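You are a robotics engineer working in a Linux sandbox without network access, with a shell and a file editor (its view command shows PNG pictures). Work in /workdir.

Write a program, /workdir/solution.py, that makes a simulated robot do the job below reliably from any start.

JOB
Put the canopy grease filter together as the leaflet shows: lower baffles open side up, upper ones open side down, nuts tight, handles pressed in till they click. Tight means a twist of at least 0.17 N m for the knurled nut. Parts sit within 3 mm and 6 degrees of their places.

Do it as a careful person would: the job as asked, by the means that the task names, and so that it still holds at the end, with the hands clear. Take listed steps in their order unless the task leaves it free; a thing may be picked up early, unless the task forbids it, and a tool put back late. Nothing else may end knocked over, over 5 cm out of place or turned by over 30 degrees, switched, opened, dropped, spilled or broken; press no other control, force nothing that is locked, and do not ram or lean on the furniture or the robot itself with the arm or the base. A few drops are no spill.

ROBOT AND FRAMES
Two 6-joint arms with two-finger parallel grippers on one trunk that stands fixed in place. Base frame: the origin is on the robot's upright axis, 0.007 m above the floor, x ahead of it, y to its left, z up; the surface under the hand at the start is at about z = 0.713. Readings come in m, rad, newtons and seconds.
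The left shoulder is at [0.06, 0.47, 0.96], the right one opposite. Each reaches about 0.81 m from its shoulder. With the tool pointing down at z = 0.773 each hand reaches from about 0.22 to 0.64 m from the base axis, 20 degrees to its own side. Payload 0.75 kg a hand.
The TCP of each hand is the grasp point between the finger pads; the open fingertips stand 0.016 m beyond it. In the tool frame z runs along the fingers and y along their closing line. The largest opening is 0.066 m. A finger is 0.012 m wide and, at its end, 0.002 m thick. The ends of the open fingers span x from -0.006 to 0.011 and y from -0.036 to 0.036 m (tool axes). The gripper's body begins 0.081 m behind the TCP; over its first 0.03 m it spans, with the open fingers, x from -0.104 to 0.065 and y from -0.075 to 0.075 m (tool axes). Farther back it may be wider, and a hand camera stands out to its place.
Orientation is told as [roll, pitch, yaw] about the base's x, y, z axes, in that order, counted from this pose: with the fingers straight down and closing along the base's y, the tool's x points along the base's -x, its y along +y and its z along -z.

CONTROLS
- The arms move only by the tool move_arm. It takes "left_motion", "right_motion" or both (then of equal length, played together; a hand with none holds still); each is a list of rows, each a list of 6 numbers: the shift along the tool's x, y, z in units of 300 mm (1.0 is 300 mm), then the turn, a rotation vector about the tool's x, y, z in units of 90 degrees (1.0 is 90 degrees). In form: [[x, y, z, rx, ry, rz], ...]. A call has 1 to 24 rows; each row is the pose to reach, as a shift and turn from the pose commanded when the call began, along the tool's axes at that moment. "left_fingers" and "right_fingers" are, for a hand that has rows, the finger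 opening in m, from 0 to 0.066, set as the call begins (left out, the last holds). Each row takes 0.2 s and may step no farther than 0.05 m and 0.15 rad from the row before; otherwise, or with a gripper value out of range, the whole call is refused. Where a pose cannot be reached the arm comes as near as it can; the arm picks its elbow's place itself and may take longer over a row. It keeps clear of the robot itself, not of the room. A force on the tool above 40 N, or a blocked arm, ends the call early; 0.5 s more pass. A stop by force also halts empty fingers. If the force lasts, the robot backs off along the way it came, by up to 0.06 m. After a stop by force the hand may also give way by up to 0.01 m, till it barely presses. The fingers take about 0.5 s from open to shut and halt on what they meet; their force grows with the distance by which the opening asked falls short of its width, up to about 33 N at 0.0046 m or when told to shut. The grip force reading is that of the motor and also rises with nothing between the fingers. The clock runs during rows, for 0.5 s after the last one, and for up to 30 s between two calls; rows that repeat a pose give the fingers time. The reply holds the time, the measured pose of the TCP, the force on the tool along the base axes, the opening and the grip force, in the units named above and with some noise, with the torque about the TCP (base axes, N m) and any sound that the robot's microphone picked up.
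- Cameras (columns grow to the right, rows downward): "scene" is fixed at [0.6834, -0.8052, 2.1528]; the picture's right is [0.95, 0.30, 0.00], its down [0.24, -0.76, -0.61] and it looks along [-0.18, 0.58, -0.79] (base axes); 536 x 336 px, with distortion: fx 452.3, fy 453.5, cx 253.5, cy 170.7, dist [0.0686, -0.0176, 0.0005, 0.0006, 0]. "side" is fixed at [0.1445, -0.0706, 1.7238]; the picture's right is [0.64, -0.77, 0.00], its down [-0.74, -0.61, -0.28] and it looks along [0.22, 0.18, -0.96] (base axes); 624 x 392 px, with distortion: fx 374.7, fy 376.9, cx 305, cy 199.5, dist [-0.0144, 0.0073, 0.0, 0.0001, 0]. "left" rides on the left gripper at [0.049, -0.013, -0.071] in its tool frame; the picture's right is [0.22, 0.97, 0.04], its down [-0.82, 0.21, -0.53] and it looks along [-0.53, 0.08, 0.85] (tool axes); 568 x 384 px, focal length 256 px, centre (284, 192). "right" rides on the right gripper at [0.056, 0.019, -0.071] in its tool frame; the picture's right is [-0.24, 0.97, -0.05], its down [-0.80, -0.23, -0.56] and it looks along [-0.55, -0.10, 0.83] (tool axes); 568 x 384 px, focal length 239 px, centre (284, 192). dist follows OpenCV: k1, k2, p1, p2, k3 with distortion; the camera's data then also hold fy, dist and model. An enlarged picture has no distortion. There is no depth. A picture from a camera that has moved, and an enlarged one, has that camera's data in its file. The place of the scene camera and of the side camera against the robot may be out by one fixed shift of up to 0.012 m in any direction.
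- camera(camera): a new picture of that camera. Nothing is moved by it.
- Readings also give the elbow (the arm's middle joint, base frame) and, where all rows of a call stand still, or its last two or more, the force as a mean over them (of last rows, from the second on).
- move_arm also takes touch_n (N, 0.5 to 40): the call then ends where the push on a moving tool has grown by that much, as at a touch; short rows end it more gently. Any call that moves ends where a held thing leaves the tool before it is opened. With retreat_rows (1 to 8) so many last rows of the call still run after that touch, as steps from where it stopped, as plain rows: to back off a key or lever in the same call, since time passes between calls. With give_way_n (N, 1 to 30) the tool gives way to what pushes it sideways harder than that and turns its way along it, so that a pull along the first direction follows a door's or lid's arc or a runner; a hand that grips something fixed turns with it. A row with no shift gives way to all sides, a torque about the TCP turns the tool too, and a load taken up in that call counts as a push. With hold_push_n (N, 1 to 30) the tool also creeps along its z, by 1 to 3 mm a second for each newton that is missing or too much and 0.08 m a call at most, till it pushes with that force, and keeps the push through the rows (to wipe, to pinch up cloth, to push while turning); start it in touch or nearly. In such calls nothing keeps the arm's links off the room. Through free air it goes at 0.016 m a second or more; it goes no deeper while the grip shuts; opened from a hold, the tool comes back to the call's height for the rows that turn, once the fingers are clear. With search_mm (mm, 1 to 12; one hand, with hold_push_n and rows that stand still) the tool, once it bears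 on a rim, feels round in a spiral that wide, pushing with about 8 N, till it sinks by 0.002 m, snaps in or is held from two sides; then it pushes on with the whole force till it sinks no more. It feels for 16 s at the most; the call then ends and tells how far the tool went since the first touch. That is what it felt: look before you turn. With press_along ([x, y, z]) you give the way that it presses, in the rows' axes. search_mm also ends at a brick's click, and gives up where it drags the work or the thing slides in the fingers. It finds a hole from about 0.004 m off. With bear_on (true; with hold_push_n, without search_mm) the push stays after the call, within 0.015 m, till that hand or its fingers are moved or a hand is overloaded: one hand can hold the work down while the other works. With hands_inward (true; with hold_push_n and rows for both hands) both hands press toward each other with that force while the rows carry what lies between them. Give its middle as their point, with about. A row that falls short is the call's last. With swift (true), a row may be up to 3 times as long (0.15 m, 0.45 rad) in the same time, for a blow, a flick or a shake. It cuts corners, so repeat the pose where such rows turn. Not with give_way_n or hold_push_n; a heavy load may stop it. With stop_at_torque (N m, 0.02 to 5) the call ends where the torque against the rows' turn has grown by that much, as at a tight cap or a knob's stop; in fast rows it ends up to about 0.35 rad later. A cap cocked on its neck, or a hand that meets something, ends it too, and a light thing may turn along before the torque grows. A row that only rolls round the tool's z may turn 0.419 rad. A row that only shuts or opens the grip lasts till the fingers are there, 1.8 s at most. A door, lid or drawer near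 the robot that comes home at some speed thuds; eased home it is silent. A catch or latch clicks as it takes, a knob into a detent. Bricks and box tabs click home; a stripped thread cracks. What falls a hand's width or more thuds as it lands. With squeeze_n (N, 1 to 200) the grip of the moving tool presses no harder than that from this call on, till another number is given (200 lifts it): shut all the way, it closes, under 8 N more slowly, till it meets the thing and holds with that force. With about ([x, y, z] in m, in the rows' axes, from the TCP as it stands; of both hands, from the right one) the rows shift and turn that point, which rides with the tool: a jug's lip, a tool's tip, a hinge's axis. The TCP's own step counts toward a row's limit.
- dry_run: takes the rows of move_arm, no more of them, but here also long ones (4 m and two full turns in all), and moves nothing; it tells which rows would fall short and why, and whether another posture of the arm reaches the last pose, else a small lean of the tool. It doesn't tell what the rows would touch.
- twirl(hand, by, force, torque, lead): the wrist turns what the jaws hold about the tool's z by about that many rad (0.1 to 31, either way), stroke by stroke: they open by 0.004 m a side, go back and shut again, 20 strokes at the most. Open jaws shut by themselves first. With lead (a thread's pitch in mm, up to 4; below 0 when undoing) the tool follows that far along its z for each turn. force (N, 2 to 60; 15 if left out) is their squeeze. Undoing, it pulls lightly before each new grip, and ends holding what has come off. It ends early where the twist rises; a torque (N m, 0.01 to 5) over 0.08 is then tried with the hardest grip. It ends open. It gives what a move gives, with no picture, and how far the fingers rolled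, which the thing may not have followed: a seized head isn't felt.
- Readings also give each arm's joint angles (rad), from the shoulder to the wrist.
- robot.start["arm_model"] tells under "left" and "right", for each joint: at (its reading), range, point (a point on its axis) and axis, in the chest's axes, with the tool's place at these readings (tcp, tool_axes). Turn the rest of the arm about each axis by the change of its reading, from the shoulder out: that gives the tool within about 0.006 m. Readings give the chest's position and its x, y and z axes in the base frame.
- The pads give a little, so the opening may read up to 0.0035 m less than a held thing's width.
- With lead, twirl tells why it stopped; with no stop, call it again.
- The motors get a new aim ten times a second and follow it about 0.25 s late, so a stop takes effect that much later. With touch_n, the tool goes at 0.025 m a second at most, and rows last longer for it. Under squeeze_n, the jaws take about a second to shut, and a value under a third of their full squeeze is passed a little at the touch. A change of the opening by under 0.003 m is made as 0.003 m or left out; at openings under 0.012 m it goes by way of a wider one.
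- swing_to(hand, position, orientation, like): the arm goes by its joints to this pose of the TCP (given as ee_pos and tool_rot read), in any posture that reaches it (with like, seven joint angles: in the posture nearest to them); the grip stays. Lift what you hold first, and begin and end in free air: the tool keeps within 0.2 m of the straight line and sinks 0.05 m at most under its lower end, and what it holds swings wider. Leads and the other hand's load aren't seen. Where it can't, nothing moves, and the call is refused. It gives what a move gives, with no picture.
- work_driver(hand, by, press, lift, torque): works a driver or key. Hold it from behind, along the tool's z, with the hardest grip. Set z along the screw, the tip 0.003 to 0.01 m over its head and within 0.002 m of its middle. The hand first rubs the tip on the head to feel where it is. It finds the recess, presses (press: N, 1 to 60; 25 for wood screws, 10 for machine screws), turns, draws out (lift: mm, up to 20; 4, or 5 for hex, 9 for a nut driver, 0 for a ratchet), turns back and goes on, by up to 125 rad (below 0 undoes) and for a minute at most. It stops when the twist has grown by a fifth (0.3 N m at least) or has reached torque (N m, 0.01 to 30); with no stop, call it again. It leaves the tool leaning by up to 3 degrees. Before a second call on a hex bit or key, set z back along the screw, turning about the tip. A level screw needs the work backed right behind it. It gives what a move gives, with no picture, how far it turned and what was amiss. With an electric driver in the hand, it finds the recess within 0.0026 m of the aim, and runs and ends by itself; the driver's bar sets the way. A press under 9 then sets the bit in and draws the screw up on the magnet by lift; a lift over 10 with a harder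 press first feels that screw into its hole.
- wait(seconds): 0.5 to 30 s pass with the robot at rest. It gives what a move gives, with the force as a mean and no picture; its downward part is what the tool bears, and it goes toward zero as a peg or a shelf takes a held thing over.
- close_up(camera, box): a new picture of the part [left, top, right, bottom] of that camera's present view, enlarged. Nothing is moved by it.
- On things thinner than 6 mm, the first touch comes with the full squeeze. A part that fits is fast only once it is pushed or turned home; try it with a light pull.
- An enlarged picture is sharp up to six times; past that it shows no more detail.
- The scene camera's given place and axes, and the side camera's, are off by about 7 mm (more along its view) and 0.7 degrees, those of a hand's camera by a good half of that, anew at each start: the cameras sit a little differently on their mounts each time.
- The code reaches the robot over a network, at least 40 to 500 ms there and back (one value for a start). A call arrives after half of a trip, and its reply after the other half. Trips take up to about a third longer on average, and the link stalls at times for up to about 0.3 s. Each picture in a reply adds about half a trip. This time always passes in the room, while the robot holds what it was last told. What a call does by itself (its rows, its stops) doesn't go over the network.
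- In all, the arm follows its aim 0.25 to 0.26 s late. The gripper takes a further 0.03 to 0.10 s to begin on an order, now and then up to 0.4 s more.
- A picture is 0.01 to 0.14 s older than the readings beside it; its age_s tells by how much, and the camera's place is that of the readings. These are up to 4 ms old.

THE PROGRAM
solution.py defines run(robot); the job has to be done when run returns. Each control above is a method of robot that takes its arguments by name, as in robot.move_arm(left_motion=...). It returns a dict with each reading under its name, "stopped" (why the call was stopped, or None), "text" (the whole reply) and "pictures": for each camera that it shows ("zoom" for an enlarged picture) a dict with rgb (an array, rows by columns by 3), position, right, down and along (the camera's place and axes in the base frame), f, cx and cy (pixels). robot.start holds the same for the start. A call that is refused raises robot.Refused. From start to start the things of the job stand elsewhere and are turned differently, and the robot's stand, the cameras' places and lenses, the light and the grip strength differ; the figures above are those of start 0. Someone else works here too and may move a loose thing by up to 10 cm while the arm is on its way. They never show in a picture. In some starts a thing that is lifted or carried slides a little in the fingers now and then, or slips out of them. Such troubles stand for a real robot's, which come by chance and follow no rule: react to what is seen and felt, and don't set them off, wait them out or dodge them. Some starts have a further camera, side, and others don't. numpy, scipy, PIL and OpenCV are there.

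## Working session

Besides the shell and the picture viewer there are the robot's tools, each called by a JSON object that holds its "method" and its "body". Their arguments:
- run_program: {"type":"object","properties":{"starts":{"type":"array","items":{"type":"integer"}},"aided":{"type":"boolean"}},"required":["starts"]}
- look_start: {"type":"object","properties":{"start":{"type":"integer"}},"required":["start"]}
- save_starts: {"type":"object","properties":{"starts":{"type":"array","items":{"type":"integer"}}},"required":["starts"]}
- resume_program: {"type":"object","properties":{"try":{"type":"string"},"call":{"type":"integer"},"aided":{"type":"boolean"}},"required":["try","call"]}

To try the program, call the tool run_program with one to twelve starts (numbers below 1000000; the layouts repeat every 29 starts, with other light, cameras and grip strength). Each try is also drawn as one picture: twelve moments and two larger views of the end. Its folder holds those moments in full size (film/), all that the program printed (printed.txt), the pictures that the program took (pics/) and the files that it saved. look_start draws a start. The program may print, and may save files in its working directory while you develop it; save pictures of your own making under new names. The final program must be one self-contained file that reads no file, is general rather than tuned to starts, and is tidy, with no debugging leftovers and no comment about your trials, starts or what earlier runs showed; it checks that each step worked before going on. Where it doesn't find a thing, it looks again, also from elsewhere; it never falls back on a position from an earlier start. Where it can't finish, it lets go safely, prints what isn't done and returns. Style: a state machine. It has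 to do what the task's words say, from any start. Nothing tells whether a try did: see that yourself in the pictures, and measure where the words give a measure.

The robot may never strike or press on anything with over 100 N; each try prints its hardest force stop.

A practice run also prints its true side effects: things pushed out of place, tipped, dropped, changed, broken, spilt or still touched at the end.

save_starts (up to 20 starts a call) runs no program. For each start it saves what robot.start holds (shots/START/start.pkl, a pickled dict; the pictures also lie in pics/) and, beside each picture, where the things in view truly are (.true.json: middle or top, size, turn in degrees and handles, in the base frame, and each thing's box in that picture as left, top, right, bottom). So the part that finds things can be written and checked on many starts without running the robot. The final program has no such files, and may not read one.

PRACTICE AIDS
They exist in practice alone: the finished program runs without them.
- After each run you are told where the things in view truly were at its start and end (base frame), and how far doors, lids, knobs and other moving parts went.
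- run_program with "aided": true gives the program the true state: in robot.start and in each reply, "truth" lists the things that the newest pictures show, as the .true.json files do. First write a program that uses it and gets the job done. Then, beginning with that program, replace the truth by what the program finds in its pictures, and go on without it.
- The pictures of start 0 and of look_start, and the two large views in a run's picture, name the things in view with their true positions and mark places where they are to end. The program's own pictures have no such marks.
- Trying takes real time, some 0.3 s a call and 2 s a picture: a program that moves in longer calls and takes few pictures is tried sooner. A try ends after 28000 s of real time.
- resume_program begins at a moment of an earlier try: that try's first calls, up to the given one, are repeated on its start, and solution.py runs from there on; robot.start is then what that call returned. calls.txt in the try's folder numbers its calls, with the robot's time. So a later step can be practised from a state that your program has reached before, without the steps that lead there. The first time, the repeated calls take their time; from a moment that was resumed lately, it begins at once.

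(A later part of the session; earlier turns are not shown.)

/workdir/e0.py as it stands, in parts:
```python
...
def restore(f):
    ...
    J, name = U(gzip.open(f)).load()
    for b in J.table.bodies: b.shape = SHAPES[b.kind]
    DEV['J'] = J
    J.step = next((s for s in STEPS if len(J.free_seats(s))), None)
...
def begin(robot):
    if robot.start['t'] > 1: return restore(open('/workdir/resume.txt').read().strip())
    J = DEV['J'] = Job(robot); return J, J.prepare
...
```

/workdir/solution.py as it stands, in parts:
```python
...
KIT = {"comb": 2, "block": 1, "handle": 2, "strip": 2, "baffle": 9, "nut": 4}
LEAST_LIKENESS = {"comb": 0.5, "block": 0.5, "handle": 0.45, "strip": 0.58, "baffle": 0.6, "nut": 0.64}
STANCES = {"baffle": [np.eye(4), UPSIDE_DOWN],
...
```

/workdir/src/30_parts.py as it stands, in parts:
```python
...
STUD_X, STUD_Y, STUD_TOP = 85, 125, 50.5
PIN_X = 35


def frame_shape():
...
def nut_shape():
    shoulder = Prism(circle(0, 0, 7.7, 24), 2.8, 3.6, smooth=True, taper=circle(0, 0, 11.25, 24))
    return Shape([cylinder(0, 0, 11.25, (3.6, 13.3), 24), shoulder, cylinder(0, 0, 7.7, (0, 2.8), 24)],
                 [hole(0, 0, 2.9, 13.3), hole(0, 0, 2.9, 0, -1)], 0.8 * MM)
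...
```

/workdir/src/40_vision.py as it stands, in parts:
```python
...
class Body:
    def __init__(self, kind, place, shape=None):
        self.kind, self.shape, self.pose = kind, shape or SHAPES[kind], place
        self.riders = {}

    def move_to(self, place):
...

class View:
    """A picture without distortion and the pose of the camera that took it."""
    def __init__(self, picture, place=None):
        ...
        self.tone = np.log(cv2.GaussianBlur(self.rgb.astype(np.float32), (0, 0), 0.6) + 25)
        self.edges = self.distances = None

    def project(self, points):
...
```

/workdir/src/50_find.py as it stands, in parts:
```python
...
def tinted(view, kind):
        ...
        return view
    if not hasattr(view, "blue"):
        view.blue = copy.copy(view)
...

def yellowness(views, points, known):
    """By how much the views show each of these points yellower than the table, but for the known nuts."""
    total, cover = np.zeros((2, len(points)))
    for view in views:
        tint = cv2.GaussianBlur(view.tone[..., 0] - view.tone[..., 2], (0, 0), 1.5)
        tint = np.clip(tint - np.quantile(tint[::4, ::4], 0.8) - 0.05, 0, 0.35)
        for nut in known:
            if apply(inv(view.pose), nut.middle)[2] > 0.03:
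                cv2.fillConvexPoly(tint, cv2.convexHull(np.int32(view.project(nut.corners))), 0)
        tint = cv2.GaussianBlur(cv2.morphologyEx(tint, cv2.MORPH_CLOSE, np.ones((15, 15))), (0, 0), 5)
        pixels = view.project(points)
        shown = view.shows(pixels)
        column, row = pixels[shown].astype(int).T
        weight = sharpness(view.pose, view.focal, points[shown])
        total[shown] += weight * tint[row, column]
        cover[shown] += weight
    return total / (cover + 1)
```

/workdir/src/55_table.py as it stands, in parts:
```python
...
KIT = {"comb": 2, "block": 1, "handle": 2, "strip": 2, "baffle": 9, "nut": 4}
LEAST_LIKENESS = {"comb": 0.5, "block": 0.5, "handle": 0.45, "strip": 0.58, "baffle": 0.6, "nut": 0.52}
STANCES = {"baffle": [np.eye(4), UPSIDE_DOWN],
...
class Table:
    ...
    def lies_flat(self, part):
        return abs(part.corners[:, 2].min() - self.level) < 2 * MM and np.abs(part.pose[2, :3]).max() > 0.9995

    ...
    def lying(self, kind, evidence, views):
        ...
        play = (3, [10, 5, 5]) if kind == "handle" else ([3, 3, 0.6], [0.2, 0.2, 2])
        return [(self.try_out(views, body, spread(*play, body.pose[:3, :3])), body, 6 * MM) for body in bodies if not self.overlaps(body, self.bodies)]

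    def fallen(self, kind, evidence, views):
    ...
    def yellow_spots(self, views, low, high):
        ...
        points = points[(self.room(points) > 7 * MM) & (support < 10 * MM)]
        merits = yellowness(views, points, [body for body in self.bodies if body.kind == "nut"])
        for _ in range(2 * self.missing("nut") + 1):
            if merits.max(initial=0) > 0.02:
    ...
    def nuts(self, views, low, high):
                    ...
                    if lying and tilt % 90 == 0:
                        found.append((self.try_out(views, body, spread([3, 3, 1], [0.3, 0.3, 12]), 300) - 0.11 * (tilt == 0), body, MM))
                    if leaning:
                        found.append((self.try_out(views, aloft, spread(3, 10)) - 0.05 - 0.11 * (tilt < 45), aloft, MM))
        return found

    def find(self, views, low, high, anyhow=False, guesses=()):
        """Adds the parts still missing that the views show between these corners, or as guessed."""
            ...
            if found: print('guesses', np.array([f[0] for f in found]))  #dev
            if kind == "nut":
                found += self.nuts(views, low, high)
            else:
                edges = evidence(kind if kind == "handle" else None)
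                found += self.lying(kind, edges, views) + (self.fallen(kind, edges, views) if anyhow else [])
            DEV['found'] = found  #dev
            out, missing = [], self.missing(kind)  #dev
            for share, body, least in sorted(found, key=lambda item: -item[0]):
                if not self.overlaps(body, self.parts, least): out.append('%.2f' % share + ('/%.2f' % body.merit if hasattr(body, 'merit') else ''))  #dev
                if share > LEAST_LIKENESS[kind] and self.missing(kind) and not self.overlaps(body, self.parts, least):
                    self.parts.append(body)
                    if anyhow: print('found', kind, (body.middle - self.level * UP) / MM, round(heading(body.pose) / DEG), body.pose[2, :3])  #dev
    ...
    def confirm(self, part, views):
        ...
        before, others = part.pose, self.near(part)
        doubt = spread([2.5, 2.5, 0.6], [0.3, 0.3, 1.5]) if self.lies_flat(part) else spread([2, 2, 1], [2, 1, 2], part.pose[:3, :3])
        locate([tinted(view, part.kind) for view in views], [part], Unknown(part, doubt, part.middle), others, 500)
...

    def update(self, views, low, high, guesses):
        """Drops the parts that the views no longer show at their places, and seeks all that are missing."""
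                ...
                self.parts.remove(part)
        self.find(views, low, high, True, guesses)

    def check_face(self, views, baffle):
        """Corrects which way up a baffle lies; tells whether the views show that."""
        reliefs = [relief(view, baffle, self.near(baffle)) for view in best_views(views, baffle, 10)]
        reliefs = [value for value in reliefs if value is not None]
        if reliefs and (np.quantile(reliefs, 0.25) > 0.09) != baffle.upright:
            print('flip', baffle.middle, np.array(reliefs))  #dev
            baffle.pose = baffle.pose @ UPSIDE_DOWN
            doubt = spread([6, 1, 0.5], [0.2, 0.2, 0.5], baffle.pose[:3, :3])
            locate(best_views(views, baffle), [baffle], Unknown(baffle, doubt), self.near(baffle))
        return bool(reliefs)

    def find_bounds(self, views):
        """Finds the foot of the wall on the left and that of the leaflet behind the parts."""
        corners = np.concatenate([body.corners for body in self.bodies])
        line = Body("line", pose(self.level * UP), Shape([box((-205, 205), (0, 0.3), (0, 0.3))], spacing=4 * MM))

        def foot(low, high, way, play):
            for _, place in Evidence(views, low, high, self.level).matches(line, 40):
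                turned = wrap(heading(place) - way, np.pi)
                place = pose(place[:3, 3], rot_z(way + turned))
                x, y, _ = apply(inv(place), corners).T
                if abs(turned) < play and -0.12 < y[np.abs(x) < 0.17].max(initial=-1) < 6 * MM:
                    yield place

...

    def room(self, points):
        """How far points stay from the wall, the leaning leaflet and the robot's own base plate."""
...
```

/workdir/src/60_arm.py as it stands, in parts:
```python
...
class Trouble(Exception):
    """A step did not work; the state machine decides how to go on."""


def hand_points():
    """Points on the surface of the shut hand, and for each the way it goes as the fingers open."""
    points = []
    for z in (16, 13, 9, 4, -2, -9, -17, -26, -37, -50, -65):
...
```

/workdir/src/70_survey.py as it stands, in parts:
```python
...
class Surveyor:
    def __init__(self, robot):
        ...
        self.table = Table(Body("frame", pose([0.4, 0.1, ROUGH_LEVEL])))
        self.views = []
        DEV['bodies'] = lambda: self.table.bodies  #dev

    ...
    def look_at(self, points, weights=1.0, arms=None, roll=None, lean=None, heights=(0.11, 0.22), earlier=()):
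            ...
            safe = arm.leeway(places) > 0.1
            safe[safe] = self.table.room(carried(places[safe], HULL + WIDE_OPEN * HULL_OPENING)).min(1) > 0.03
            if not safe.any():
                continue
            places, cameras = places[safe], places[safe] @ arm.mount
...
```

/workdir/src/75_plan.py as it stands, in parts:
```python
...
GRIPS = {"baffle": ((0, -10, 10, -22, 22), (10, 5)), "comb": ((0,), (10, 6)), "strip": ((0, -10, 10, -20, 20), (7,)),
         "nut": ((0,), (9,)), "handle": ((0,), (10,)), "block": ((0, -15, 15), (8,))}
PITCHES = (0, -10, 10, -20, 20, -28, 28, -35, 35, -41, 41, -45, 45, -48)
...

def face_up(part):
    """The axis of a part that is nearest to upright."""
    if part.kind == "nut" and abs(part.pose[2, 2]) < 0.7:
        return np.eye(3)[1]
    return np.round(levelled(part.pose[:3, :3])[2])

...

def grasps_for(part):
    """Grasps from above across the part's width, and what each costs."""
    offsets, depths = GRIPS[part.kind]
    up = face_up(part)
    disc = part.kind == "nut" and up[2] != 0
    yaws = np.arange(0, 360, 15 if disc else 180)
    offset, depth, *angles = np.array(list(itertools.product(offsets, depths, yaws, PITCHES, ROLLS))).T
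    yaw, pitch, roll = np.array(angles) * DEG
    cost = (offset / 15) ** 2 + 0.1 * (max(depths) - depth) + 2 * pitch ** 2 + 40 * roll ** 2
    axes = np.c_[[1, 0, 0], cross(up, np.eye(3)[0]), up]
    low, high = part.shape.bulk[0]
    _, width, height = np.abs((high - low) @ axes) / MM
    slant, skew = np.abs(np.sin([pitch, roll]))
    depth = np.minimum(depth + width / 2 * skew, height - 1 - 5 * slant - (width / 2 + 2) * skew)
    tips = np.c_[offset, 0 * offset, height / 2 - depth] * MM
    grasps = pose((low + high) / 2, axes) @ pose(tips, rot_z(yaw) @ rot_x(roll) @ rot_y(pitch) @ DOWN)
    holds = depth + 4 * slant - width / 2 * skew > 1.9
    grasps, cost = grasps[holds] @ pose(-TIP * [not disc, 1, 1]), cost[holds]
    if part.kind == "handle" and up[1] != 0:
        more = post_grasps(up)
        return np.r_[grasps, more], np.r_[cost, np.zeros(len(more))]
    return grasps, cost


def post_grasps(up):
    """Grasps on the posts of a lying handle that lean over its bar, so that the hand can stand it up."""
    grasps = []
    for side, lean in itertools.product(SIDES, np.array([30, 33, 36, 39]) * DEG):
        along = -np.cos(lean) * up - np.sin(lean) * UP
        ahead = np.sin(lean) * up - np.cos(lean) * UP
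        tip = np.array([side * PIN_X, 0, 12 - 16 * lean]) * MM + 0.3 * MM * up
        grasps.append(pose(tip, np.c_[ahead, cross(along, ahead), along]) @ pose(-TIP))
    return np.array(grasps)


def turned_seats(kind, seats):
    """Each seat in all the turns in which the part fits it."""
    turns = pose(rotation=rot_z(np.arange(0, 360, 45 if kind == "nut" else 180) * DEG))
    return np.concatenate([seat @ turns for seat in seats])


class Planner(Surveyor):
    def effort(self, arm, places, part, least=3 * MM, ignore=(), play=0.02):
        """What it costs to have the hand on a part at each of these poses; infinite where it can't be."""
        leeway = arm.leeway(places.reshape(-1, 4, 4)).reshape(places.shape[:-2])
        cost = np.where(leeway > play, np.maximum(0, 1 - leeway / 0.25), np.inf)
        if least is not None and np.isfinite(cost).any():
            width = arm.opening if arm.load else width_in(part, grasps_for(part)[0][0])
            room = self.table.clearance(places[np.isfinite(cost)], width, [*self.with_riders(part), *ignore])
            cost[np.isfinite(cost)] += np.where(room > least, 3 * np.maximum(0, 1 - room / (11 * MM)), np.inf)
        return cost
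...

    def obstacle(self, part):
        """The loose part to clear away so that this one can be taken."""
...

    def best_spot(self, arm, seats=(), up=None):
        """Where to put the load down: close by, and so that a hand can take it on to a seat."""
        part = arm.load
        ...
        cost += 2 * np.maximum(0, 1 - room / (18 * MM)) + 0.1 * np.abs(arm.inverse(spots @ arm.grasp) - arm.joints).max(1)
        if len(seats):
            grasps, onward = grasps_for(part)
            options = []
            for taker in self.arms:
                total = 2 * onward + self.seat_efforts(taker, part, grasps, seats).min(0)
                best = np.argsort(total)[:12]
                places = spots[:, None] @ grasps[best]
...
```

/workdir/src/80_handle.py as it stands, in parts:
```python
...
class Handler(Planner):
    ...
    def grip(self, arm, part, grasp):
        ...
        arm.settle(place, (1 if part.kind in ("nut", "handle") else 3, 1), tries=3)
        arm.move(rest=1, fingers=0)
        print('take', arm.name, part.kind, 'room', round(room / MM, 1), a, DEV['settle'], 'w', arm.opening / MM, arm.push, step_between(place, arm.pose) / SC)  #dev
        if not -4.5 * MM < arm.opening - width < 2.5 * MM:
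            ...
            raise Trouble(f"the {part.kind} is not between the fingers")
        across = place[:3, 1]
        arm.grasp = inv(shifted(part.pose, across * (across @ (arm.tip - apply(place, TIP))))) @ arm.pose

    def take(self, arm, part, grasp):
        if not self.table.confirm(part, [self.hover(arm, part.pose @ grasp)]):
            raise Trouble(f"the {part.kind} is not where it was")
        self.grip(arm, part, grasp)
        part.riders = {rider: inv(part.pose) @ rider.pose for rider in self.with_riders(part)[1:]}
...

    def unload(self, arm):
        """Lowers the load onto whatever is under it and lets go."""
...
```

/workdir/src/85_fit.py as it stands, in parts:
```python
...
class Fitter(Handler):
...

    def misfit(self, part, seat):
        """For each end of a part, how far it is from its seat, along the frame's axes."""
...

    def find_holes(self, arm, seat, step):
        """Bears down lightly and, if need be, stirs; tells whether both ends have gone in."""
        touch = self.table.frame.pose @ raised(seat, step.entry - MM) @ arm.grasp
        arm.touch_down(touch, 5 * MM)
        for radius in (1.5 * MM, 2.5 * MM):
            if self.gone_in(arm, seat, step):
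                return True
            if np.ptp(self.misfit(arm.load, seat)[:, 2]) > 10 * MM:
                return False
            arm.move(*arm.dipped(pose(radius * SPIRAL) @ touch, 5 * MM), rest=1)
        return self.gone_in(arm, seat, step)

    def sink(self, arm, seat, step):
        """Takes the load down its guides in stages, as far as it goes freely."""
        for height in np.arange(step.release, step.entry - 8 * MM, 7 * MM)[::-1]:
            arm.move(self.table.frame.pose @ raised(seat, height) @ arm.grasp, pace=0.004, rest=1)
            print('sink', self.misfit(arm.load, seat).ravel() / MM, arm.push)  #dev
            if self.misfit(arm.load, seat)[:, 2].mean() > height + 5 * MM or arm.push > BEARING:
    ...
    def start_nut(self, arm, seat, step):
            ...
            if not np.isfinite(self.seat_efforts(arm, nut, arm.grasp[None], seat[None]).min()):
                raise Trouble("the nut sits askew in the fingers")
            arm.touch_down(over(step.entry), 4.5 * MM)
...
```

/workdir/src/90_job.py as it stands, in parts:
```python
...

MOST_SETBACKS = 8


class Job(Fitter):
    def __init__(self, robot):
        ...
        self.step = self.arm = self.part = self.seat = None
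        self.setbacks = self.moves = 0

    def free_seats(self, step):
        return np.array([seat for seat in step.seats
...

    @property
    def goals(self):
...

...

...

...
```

```bash
cd /workdir && cat > /tmp/p.py <<'E'
import sys;sys.path.insert(0,'.')
from ed import *
# ---- vision / table
sub(40,"        self.riders = {}\n","        self.riders, self.reliefs = {}, {}\n")
redef(55,'check_face','''
    def check_face(self, views, baffle):
        """Corrects which way up a baffle lies, by all views of it so far; tells how sure that is."""
        if abs(baffle.pose[2, 2]) < 0.9:
            return 9
        for view in best_views(views, baffle, 10):
            baffle.reliefs[view.pose.tobytes()] = relief(view, baffle, self.near(baffle))
        votes = sum(np.clip((value - 0.1) / 0.06, -1.5, 1) for value in baffle.reliefs.values() if value is not None)
        if votes and (votes > 0) != baffle.upright:
            print('flip', baffle.middle, np.array([v for v in baffle.reliefs.values() if v]))  #dev
            baffle.pose = baffle.pose @ UPSIDE_DOWN
            doubt = spread([6, 1, 0.5], [0.2, 0.2, 0.5], baffle.pose[:3, :3])
            locate(best_views(views, baffle), [baffle], Unknown(baffle, doubt), self.near(baffle))
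        return abs(votes)

    def shows_collar(self, view, nut):
        """Whether a close view shows a collar on top of this nut."""
        turned = Body("nut", flipped(nut) if nut.upright else nut.pose)
        locate([view], [turned], Unknown(turned, spread([1.5, 1.5, 1], 0.3), turned.middle), tries=500)
        outline = Outline(view, turned, gap=2.0)
        support = outline.support()[np.abs(norm(outline.local[:, :2]) - COLLAR * MM) < MM]
        return support.sum() > 0.5 * len(support)
''')
sub(30,"PIN_X = 35\n","PIN_X = 35\nCOLLAR = 7.7\n")
s=open(F(30)).read().replace("circle(0, 0, 7.7,","circle(0, 0, COLLAR,").replace("cylinder(0, 0, 7.7,","cylinder(0, 0, COLLAR,");open(F(30),'w').write(s)
sub(40,"class View:",'''def flipped(body):
    """The pose of a body when it is turned over where it lies."""
    centre = (body.shape.low + body.shape.high) / 2
    return body.pose @ pose(centre, rot_x(np.pi)) @ pose(-centre)


class View:''')
sub(55,'''            if kind == "nut":
                found += self.nuts(views, low, high)
            else:
                edges = evidence(kind if kind == "handle" else None)
                found += self.lying(kind, edges, views) + (self.fallen(kind, edges, views) if anyhow else [])
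''','''            edges = evidence(kind if kind == "handle" else None)
            found += self.lying(kind, edges, views)
            if anyhow:
                found += self.nuts(views, low, high) if kind == "nut" else self.fallen(kind, edges, views)
            if kind == "nut":
                found = [(share + 0.11 * (not nut.upright), nut, least) for share, nut, least in found
                         if share > 0.5 and yellowness(best_views(views, nut), nut.middle[None], ())[0] > 0.04]
''')
sub(55,"300) - 0.11 * (tilt == 0), body","300), body")
sub(55,"spread(3, 10)) - 0.05 - 0.11 * (tilt < 45), aloft","spread(3, 10)) - 0.1, aloft")
sub(55,'"nut": 0.52','"nut": 0.64')
sub(55,"for _ in range(2 * self.missing(\"nut\") + 1):","for _ in range(2 * self.missing(\"nut\") + 3):")
sub(55,"for body in bodies if not self.overlaps(body, self.bodies)]","for body in bodies\n                if not self.overlaps(body, self.bodies) and (self.area is None or self.room(body.core).min() > -10 * MM)]")
redef(50,'yellowness','''
def yellowness(views, points, known):
    """By how much the views show each of these points yellower than the table, but for the known nuts."""
    total, cover = np.zeros((2, len(points)))
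    for view in views:
        if view.yellow is None:
            tint = cv2.GaussianBlur(view.tone[..., 0] - view.tone[..., 2], (0, 0), 1.5)
            tint = np.clip(tint - np.quantile(tint[::4, ::4], 0.8) - 0.05, 0, 0.35)
            view.yellow = cv2.GaussianBlur(cv2.morphologyEx(tint, cv2.MORPH_CLOSE, np.ones((15, 15))), (0, 0), 5)
        tint = view.yellow.copy()
        for nut in known:
            if apply(inv(view.pose), nut.middle)[2] > 0.03:
                cv2.fillConvexPoly(tint, cv2.convexHull(np.int32(view.project(nut.corners))), 0)
        pixels = view.project(points)
        shown = view.shows(pixels)
        column, row = pixels[shown].astype(int).T
        weight = sharpness(view.pose, view.focal, points[shown])
        total[shown] += weight * tint[row, column]
        cover[shown] += weight
    return total / (cover + 1)
''')
sub(40,"        self.edges = self.distances = None\n","        self.edges = self.distances = self.blue = self.yellow = None\n")
sub(50,'if not hasattr(view, "blue"):','if view.blue is None:')
sub(55,"def find(self, views, low, high, anyhow=False, guesses=()):","def find(self, views, low, high, anyhow=False, guesses=(), caution=0.0):")
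sub(55,"if share > LEAST_LIKENESS[kind] and","if share > LEAST_LIKENESS[kind] + caution and")
sub(55,"def update(self, views, low, high, guesses):","def update(self, views, low, high, guesses, caution=0.0):")
sub(55,"self.find(views, low, high, True, guesses)","self.find(views, low, high, True, guesses, caution)")
sub(55,"abs(part.corners[:, 2].min() - self.level) < 2 * MM and np.abs(part.pose[2, :3]).max() > 0.9995","abs(part.bottom - self.level) < 3 * MM and np.abs(part.pose[2, :3]).max() > 0.9995")
sub(55,"spread([2, 2, 1], [2, 1, 2], part.pose[:3, :3])","spread([2, 2, 1], [1, 0.5, 2], part.pose[:3, :3])")
# ---- planner
sub(75,'"nut": ((0,), (9,)), "handle": ((0,), (10,))','"nut": ((0,), (10.5,)), "handle": ((0, -10, 10, -18, 18), (10,))')
redef(75,'face_up','''
def face_up(part):
    """The axis of a part that is nearest to upright."""
    return np.round(levelled(part.pose[:3, :3])[2])
''')
redef(75,'grasps_for','''
def grasps_for(part):
    """Grasps from above across the part's width, and what each costs."""
    offsets, depths = GRIPS[part.kind]
    up = face_up(part)
    disc, rim = part.kind == "nut" and up[2] != 0, part.kind == "nut" and up[2] == 0
    yaws = np.arange(0, 360, 15 if disc else 90 if rim else 180)
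    offset, depth, *angles = np.array(list(itertools.product(offsets, depths, yaws, PITCHES, ROLLS))).T
    yaw, pitch, roll = np.array(angles) * DEG
    cost = (offset / 15) ** 2 + 0.1 * (max(depths) - depth) + 2 * pitch ** 2 + 40 * roll ** 2
    along = np.eye(3)[2 if up[0] else 0]
    axes = np.c_[along, cross(up, along), up]
    low, high = part.shape.bulk[0]
    length, width, height = np.abs((high - low) @ axes) / MM
    slant, skew = np.abs(np.sin([pitch, roll]))
    depth = np.minimum(depth + 6 * rim + width / 2 * skew, height - 1 - 5 * slant - (width / 2 + 2) * skew)
    tips = np.c_[offset, 0 * offset, height / 2 - depth] * MM
    grasps = pose((low + high) / 2, axes) @ pose(tips, rot_z(yaw) @ rot_x(roll) @ rot_y(pitch) @ DOWN)
    grasps = grasps @ pose(np.where((disc & (pitch == 0))[:, None], -TIP * UP, -TIP))
    holds = (depth + 4 * slant - width / 2 * skew > 1.9) & (np.abs(offset) <= np.maximum(length / 2 - 20 - 16 * slant, 0))
    if part.kind == "handle" and up[1] != 0:
        more = post_grasps(up)
        return np.r_[grasps[holds], more], np.r_[cost[holds], np.ones(len(more))]
    return grasps[holds], cost[holds]
''')
redef(75,'post_grasps','''
def post_grasps(up):
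    """Grasps on the posts of a lying handle; with those that lean over its bar, the hand can stand it up."""
    grasps = []
    for side, lean in itertools.product(SIDES, np.array([-40, -28, -14, 0, 15, 30, 33, 36, 39]) * DEG):
        along = -np.cos(lean) * up - np.sin(lean) * UP
        ahead = np.sin(lean) * up - np.cos(lean) * UP
        tip = np.array([side * PIN_X, 0, min(12 - 16 * lean, 7.5 - 6 * lean)]) * MM + min(8 * abs(lean) - 3.5, 0.3) * MM * up
        grasps.append(pose(tip, np.c_[ahead, cross(along, ahead), along]) @ pose(-TIP))
    return np.array(grasps)


def tilts(part, grasps, up):
    """For each grasp, the direction of the part to have upright when it is let go, so that it ends a quarter turn
    nearer to lying with this direction up: toppled sideways or stood on end. Zero where the grasp allows neither."""
    now, size = face_up(part), part.shape.high - part.shape.low
    ahead = unit(cross(grasps[:, :3, 1], now))
    ahead *= np.where((ahead * grasps[:, :3, 2]).sum(1) > 0, -1, 1)[:, None]
    aside = cross(ahead, now)
    aside *= np.where(aside @ up < 0, -1, 1)[:, None]
    topples = (np.abs(aside) @ size < np.abs(now) @ size + 8 * MM) & ((aside - now) @ up > 0.9)
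    stands = ~topples & ((ahead - now) @ up > 0.9) & (part.kind in ("nut", "baffle"))
    tilt = unit(topples[:, None] * (now + aside) + stands[:, None] * (ahead + 0.2 * (part.kind == "nut") * now))
    hand = (carried(grasps, HULL[HULL_OPENING[:, 1] == 0]) * tilt[:, None]).sum(2).min(1)
    return tilt * (hand > (part.shape.start @ tilt.T).min(0) + 8 * MM)[:, None]
''')
redef(75,'effort','''
    def effort(self, arm, places, part, least=3 * MM, ignore=(), play=0.02, opening=None):
        """What it costs to have the hand on a part at each of these poses; infinite where it can't be."""
        leeway = arm.leeway(places.reshape(-1, 4, 4)).reshape(places.shape[:-2])
        cost = np.where(leeway > play, np.maximum(0, 1 - leeway / 0.25) + np.maximum(0, 1 - leeway / 0.05), np.inf)
        if least is not None and np.isfinite(cost).any():
            if opening is None:
                opening = arm.opening if arm.load else max(width_in(part, grasp) for grasp in grasps_for(part)[0][::20])
            room = self.table.clearance(places[np.isfinite(cost)], opening, [*self.with_riders(part), *ignore])
            cost[np.isfinite(cost)] += np.where(room > least, 3 * np.maximum(0, 1 - room / (11 * MM)), np.inf)
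        return cost

    def qualms(self, places):
        """What it costs to try again what has lately gone wrong."""
        marks = [TIP, (0, 0.03, -0.03), (0, -0.03, -0.03)]
        return sum(3 * np.exp(-(norm(carried(places, marks) - apply(miss, marks)).max(-1) / 0.02) ** 2) for miss in self.misses)
''')
redef(75,'obstacle','''
    def obstacles(self, part):
        """The loose parts whose removal gives the hands more room at this one, the most helpful first."""
        grasps = grasps_for(part)[0]
        places = (part.pose @ grasps)[np.any([arm.leeway(part.pose @ grasps) > 0.02 for arm in self.arms], 0)]

        def room_without(other):
            ignore = self.with_riders(part) + self.with_riders(other)
            return self.table.clearance(places, width_in(part, grasps[0]), ignore).max(initial=-1)

        riders = [rider for other in self.table.parts for rider in self.with_riders(other)[1:]]
        gains = {other: room_without(other) - room_without(part) + 0.1 * (30 * MM - other.distance(part.skin).min()).clip(0)
                 for other in self.table.parts if other is not part and other not in riders}
        return sorted((other for other in gains if gains[other] > MM), key=gains.get, reverse=True)

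    def best_drag(self, part):
        """The cost and the arm to drag a part to where a hand can take it: the tool's pose on it, and the shift."""
        table, group = self.table, self.with_riders(part)
        grasps, cost = grasps_for(part)
        places, points = part.pose @ grasps, np.r_[part.skin, part.core]
        shifts = grid((-0.085, -0.085), (0.085, 0.085), 0, 0.01)
        for share in (1, 0.75, 0.5, 0.25):
            room = table.distance(points + share * shifts[:, None], group).min(1)
            shifts = shifts[room > min(table.distance(points, group).min() - MM, 2 * MM)]
        shifts = shifts[[table.inside(part.middle + shift) > min(table.inside(part.middle), 0.02) for shift in shifts]]
        shifts = shifts[norm(shifts) > 15 * MM]
        top = (part.pose[2, 3] + MM) if part.kind == "baffle" and part.upright else part.top_near(part.middle)
        bearing = pose((top - carried(places, HULL[:12])[..., 2].min(1))[:, None] * UP) @ places
        plain = np.argsort(cost + RANDOM.random(len(cost)))[:150]
        after = np.min([self.effort(arm, pose(shifts)[:, None] @ places[plain], part) + cost[plain] for arm in self.arms], (0, 2))
        options = [(np.inf, None, None, None)]
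        for arm in self.arms:
            start = self.effort(arm, bearing, part, opening=0) + 0.3 * cost + self.qualms(bearing)
            best = np.argsort(start)[:20]
            total = self.effort(arm, pose(shifts)[:, None] @ bearing[best], part, opening=0) + start[best]
            total += (after + 25 * norm(shifts))[:, None]
            if len(shifts):
                shift, k = np.unravel_index(total.argmin(), total.shape)
                options.append((total.min(), arm, bearing[best[k]], shifts[shift]))
        return min(options, key=lambda option: option[0])
''')
sub(55,"    def room(self, points):",'''    def inside(self, point):
        """How far a point lies within the part of the table on which the kit was laid out."""
        return cv2.pointPolygonTest(self.area, tuple(point[:2].tolist()), True)

    def room(self, points):''')
redef(75,'best_grasp','''
    def best_grasp(self, part, onward=None):
        """The cost, arm and grasp to take a part with; onward tells what it costs to go on with each grasp."""
        grasps, cost = grasps_for(part)
        options = []
        for arm in self.arms:
            total = cost + self.effort(arm, part.pose @ grasps, part) + self.qualms(part.pose @ grasps)
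            usable = np.isfinite(total)
            if onward and usable.any():
                total[usable] += np.minimum(onward(arm, part, grasps[usable]) + cost[usable], 7)
            options.append((total.min(), arm, grasps[total.argmin()]))
        return min(options, key=lambda option: option[0])
''')
sub(75,'''    def best_spot(self, arm, seats=(), up=None):
        """Where to put the load down: close by, and so that a hand can take it on to a seat."""''','''    def best_spot(self, arm, onward=None, up=None):
        """Where to put the load down: close by, and so that a hand can take it there and go on with it."""''')
sub(75,'''        if len(seats):
            grasps, onward = grasps_for(part)''','''        if onward:
            grasps, grasp_cost = grasps_for(part)''')
sub(75,"total = 2 * onward + self.seat_efforts(taker, part, grasps, seats).min(0)\n                best = np.argsort(total)[:12]","total = 2 * grasp_cost + onward(taker, part, grasps)\n                best = np.argsort(total + 0.05 * RANDOM.random(len(total)))[:12]")
sub(70,"        self.views = []\n","        self.views, self.misses = [], []\n")
sub(70,"safe[safe] = self.table.room(carried(places[safe], HULL + WIDE_OPEN * HULL_OPENING)).min(1) > 0.03\n","safe[safe] = self.table.room(carried(places[safe], HULL + WIDE_OPEN * HULL_OPENING)).min(1) > 0.03\n            safe[safe] = self.table.clearance(places[safe], WIDE_OPEN) > 0.015\n")
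# ---- handling
sub(60,'''decides how to go on."""
''','''decides how to go on."""


class Rethink(Trouble):
    """A closer look has shown that the plan doesn't fit; nothing has been touched."""
''')
sub(80,'''        arm.move(rest=1, fingers=0)
        print('take\'''','''        self.misses.append(place)
        if arm.miss(place, [TIP]).max() > 5 * MM:
            print('missed', step_between(place, arm.pose) / SC, arm.push)  #dev
            raise Trouble(f"the fingers don't get round the {part.kind}")
        arm.move(rest=1, fingers=0)
        print('take\'''')
sub(80,"        across = place[:3, 1]\n","        self.misses.pop()\n        across = place[:3, 1]\n")
sub(80,'''        if not self.table.confirm(part, [self.hover(arm, part.pose @ grasp)]):
            raise Trouble(f"the {part.kind} is not where it was")
''','''        view = self.hover(arm, part.pose @ grasp)
        if not self.table.confirm(part, [view]):
            self.misses.append(part.pose @ grasp)
            raise Trouble(f"the {part.kind} is not where it was")
        if part.kind == "nut" and abs(part.pose[2, 2]) > 0.95 and self.table.shows_collar(view, part) == part.upright:
            part.pose = flipped(part)
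            raise Rethink("the nut lies on its other face")
        if not np.isfinite(self.effort(arm, (part.pose @ grasp)[None], part, 1.5 * MM, play=0)[0]):
            raise Rethink(f"the {part.kind} can't be taken that way")
''')
sub(80,"    def unload(self, arm):",'''    def drag(self, part, arm, place, shift):
        """Bears lightly on a part with the shut fingertips and slides it."""
        bearing = inv(part.pose) @ place
        self.misses.append(place)
        if not self.table.confirm(part, [self.hover(arm, place)]):
            raise Trouble(f"the {part.kind} is not where it was")
        place = part.pose @ bearing
        arm.move(raised(place, 16 * MM), pace=0.012, rest=1, fingers=0)
        arm.touch_down(place, 5 * MM)
        start = arm.tip
        arm.move(arm.dipped(shifted(place, shift), 5 * MM), pace=0.004, rest=1)
        print('dragged', shift / MM, (arm.tip - start) / MM, arm.push)  #dev
        part.pose = shifted(part.pose, (arm.tip - start) * [1, 1, 0])
        arm.rise(35 * MM)

    def unload(self, arm):''')
# ---- fitting
redef(85,'gone_in','')
redef(85,'find_holes','''
    def find_holes(self, arm, seat, step):
        """Bears down lightly and, if need be, stirs; tells whether both ends have gone in."""
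        touch = self.table.frame.pose @ raised(seat, step.entry - MM) @ arm.grasp
        arm.touch_down(touch, 5 * MM)
        for radius in (0, 1.5 * MM, 2.5 * MM):
            if radius:
                arm.move(*arm.dipped(pose(radius * SPIRAL) @ touch, 5 * MM), rest=1)
            depth = step.entry - self.height_over(arm, seat)
            misfit = self.misfit(arm.load, seat)
            short_pins = arm.load.kind == "handle" and radius > 0 and norm(misfit[:, :2]).max() < 1.2 * MM
            if depth > (0.5 if short_pins else 2.5) * MM:
                return True
            if np.ptp(misfit[:, 2]) > 10 * MM:
                break
        return False
''')
sub(85,'''                raise Trouble("the nut sits askew in the fingers")''','''                raise Rethink("the nut sits askew in the fingers")''')
sub(85,"    def misfit(self, part, seat):",'''    def look_round(self, points, views, count, arms=None):
        """Adds views of these points from other sides, and makes all agree on where the assembly stands."""
        frame, relative = self.table.frame, []
        for k in range(count):
            if k == len(views):
                views.append(self.look_at(points, arms=arms, heights=(0.1, 0.16), earlier=views))
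            self.table.set_frame(frame.pose)
            self.check_frame(views[k])
            relative.append(inv(frame.pose) @ views[k].pose)
        self.table.set_frame(frame.pose)
        for view, place in zip(views, relative):
            view.pose = frame.pose @ place
        return views

    def lies_in_seat(self, part, seat, step, views):
        """Finds how a part lies that should be in this seat; tells whether it is."""
        part.pose = self.table.frame.pose @ seat
        twist = [0.5, 0.5, 0.1] if part.kind == "nut" else [2, 0.7, 0.2]
        unknown = Unknown(part, spread([0.8, 0.5, 2], twist, part.pose[:3, :3]))
        share, _ = locate([tinted(view, part.kind) for view in views], [part], unknown, self.table.bodies, 500)
        print('inspect', part.kind, round(share, 2), _, self.misfit(part, seat).ravel() / MM, round(part.pose[2, 1] / DEG, 1))  #dev
        return share > 0.36 and self.has_entered(part, seat, step)

    def has_entered(self, part, seat, step):
        misfit = self.misfit(part, seat)
        return norm(misfit[:, :2]).max() < 3 * MM and misfit[:, 2].max() < step.allowance and part.pose[2, 2] * seat[2, 2] > 0.98

    def misfit(self, part, seat):''')
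# ---- job
sub(90,"MOST_SETBACKS = 8\n","MOST_SETBACKS, MOST_MOVES = 12, 40\n")
redef(90,'entered_seat','''
    def entered_seat(self, part):
        """The free seat in which a part lies, or into which it only has to be turned or pressed."""
        seats = turned_seats(part.kind, self.free_seats(self.step)) if self.step and part.kind == self.step.kind else []
        return next((seat for seat in seats if self.has_entered(part, seat, self.step)), None)

    def facing(self, part):
        """1 if a part lies as the present step wants it, 0 on its side, -1 the other way up."""
        return face_up(part) @ self.step.seats[0][2, :3]

    def wanted(self):
        """The loose parts that the present step can use; of the baffles, those that need the least turning."""
        parts = self.table.of_kind(self.step.kind)
        if self.step.kind != "baffle":
            return parts
        best = max([*map(self.facing, parts), 0 if self.table.missing("baffle") else -1])
        return [part for part in parts if self.facing(part) == best]

    def needs_turning(self, part):
        return self.facing(part) < (0 if part.kind == "handle" else 1)

    def onward(self, arm, part, grasps):
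        """For each grasp, what it costs to go on with the part: to turn it over, or to bring it to a seat."""
        if self.needs_turning(part):
            return np.where(tilts(part, grasps, self.step.seats[0][2, :3]).any(1), 0, np.inf)
        return self.seat_efforts(arm, part, grasps, self.goals).min(0)
''')
s=open(F(90)).read();i=s.index("    def wanted(self, part):");j=s.index("    def make_room");open(F(90),'w').write(s[:i]+s[j:])
redef(90,'choose','''
    def choose(self):
        table = self.table
        table.set_frame(table.frame.pose)
        self.step = next((step for step in STEPS if len(self.free_seats(step))), None)
        self.moves += 1
        if self.moves > MOST_MOVES:
            return self.finish
        if self.step is None:
            return self.verify
        for part in table.parts:
            if self.entered_seat(part) is not None:
                self.part, self.seat = part, self.entered_seat(part)
                return self.regrip if part.kind in ("nut", "handle") else self.inspect
        parts = self.wanted()
        strays = [part for part in table.parts if table.beside_frame(part.core).min() < 0]
        if strays and not set(strays) & set(parts):
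            self.part = min(strays, key=lambda part: part.kind != "block")
            return self.clear
        if self.step.kind == "nut" and not any(self.can_turn(arm, table.frame.pose @ self.goals).any() for arm in self.arms):
            return self.pull_frame
        parts = [part for part in parts if part in strays] or parts
        if not parts:
            raise Trouble(f"there is no part left for the {self.step.name}")
        costs = np.array([np.inf if self.piled_on(part) else self.best_grasp(part, self.onward)[0] for part in parts])
        hardest_first = self.step.kind in ("nut", "handle")
        self.part = parts[np.where(np.isfinite(costs), -costs if hardest_first else costs, 100 + RANDOM.random(len(parts))).argmin()]
        return self.fetch if np.isfinite(costs.min()) else self.make_room
''')
redef(90,'make_room','''
    def make_room(self):
        """Frees a part that no hand can take: drags it, or moves what is in the way."""
        blocked = self.part
        for self.part in self.piled_on(blocked) + [blocked] + self.obstacles(blocked):
            if not self.piled_on(self.part) and np.isfinite(self.best_grasp(self.part)[0]):
                return self.clear
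            cost, *how = self.best_drag(self.part)
            print('== drag', self.part.kind, self.part.middle[:2], cost)  #dev
            if np.isfinite(cost):
                self.drag(self.part, *how)
                return self.review
        self.part = blocked
        raise Trouble(f"no hand can get at the {blocked.kind}")
''')
redef(90,'clear','''
    def clear(self):
        cost, arm, grasp = self.best_grasp(self.part)
        print('== clear', self.part.kind, cost)  #dev
        if self.piled_on(self.part) or not np.isfinite(cost):
            return self.make_room
        self.take(arm, self.part, grasp)
        self.lift(arm)
        self.put_down(arm, self.best_spot(arm))
        return self.review if self.part.kind == "handle" else self.choose
''')
sub(90,"self.best_grasp(self.part, self.goals)\n        print('== fetch'","self.best_grasp(self.part, self.onward)\n        print('== fetch'")
sub(90,'''        self.lift(self.arm)
        return self.bring
''','''        self.lift(self.arm)
        return self.turn_over if self.needs_turning(self.part) else self.bring

    def change_grip(self):
        """Puts the part down where it can be taken in a better way."""
        self.put_down(self.arm, self.best_spot(self.arm, self.onward))
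        return self.choose

    def turn_over(self):
        tilt = tilts(self.part, self.arm.grasp[None], self.step.seats[0][2, :3])[0]
        print('== turn', face_up(self.part), tilt)  #dev
        if not tilt.any():
            return self.change_grip
        self.put_down(self.arm, self.best_spot(self.arm, up=tilt))
        return self.review
''')
sub(90,'''            self.put_down(arm, self.best_spot(arm, goals))
            return self.choose
''','''            return self.change_grip
''')
redef(90,'inspect','''
    def inspect(self):
        """Looks from three sides how the part lies that was let go in the frame."""
        DEV['tag'] = 'inspect'  #dev
        views = self.look_round(self.part.skin, [], 3, self.arm and [self.arm])
        if not self.lies_in_seat(self.part, self.seat, self.step, views):
            raise Trouble(f"the {self.part.kind} does not lie in its seat")
        return self.regrip if self.part.kind == "handle" else self.tick_off
''')
sub(90,"self.best_grasp(part, self.seat[None])","self.best_grasp(part, lambda *held: self.seat_efforts(*held, self.seat[None])[0])")
sub(90,"        self.setbacks = self.moves = 0\n        return self.choose",'''        self.setbacks = self.moves = 0
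        self.misses.clear()
        return self.choose

    def verify(self):
        """Looks whether all nuts and handles are still in their seats; any that isn't is done again."""
        table = self.table
        DEV['tag'] = 'verify'  #dev
        views = self.look_round(table.frame.skin, [], 5)
        for step in STEPS[-2:]:
            for part, seat in list(table.fitted.items()):
                if part.kind == step.kind and not self.lies_in_seat(part, seat, step, views):
                    del table.fitted[part]
                    table.parts.append(part)
                    self.step, self.part = step, part
                    raise Trouble(f"a {part.kind} is not in its seat")
        return self.finish''')
sub(90,'''        print(f"Setback: {trouble}")
''','''        print(f"Setback: {trouble}")
        if isinstance(trouble, Rethink):
            return self.change_grip if self.arm and self.arm.load else self.choose
''')
sub(90,'''        """Where a part may be without having fallen: in a free seat, or on its way into one."""
        step = self.step or STEPS[0]
        heights = np.arange(0, step.entry, 6 * MM) if step.kind != "baffle" else [0]
        return [Body(step.kind, self.table.frame.pose @ raised(seat, height)) for seat in self.free_seats(step) for height in heights]
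''','''        """Where a part may be without having fallen: where it was left, in a free seat, or on its way into one."""
        step = self.step or STEPS[0]
        heights = np.arange(0, step.entry, 6 * MM) if step.kind != "baffle" else [0]
        guesses = [Body(step.kind, self.table.frame.pose @ raised(seat, height)) for seat in self.free_seats(step) for height in heights]
        return guesses + [Body(self.part.kind, self.part.pose)] if self.part else guesses
''')
sub(90,"near.max(0)[:2] + 0.06, self.guesses())","near.max(0)[:2] + 0.06, self.guesses(), 0.07 * (reach < 1))")
E
python /tmp/p.py; cat >> e0.py <<'E'
E
python - <<'E'
import sys;sys.path.insert(0,'/workdir')
import os;os.chdir('/workdir')
from ed import *
sub('e0.py',"    for b in J.table.bodies: b.shape = SHAPES[b.kind]\n","    for b in J.table.bodies + [J.part or J.table.frame]: b.shape = SHAPES[b.kind]; b.__dict__.setdefault('reliefs', {})\n    J.__dict__.setdefault('misses', [])\n")
E
cat > xdry.py <<'E'
from xpl import *
# plan the next action offline
class Stop(Exception): pass
def dry(J):
    def take(arm,part,g): builtins.print('   TAKE',arm.name,part.kind,(part.middle[:2]/MM).round(),apply(g,TIP)/MM,g[:3,2]);raise Stop
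    def drag(part,arm,place,shift): builtins.print('   DRAG',arm.name,part.kind,(apply(place,TIP)-J.table.level*UP)/MM,place[:3,2],shift/MM);part.move_to(shifted(part.pose,shift))
    J.take=take;J.drag=drag;J.review=J.choose;s=J.choose;J.moves=36;t=time.time()
    try:
        while s.__name__!='finish': s=s()
    except Stop: pass
    except Trouble as e: builtins.print('   T',e)
    builtins.print('   %.1f s'%(time.time()-t))
if __name__=='__main__':
  for a in sys.argv[1:]:
    J,n=ck(a);builtins.print(a,n);dry(J)
E
python xdry.py 028/1:207 028/9:396 028/9:429 028/11:371 028/2:434 028/4:585 028/6:1150 2>&1 | cut -c1-160
```

```text
028/1:207 207
== drag baffle [0.39 0.  ] 1.6810940650640445
   DRAG right baffle [390.67   4.04  -0.25] [ 0.03  0.26 -0.97] [-10. -30.   0.]
== fetch lower baffles 1.41 left [ 0.38 -0.03] [0. 0. 9.] [ 0.17 -0.   -0.98]
   TAKE left baffle [381. -26.] [0. 0. 9.] [ 0.17 -0.   -0.98]
   2.5 s
028/9:396 396
== fetch upper baffles 0.99 left [0.31 0.42] [ 0.   0.  10.3] [0. 0. 1.]
   TAKE left baffle [315. 418.] [ 0.   0.  10.3] [0. 0. 1.]
   0.3 s
028/9:429 429
== drag baffle [0.45 0.38] 1.274745226178553
   DRAG left baffle [453.34 380.22  12.66] [-0.04 -0.13 -0.99] [-0. 30.  0.]
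== fetch upper baffles 0.9 left [0.45 0.41] [ 0.   0.  10.3] [0. 0. 1.]
   TAKE left baffle [453. 410.] [ 0.   0.  10.3] [0. 0. 1.]
   1.0 s
028/11:371 371
== drag baffle [0.4 0.4] 0.5000000000000008
   DRAG left baffle [397.38 398.31  12.94] [-0. -0. -1.] [ -0. -20.   0.]
== fetch upper baffles 0.9 left [0.37 0.44] [ 0.   0.  10.3] [0. 0. 1.]
   TAKE left baffle [372. 436.] [ 0.   0.  10.3] [0. 0. 1.]
   0.9 s
028/2:434 434
== clear handle 1.0
   TAKE left handle [642. 341.] [-35.     0.3   10.43] [ 0.   -0.88  0.47]
   0.0 s
028/4:585 589
== clear handle 1.3650517966339244
   TAKE left handle [600. 462.] [-35.     0.3   10.43] [ 0.   -0.88  0.47]
   0.2 s
028/6:1150 1156
== fetch nuts 14.08 left [0.59 0.02] [0.   0.   7.29] [ 0.35 -0.5  -0.79]
   TAKE left nut [594.  23.] [0.   0.   7.29] [ 0.35 -0.5  -0.79]
   0.0 s
```

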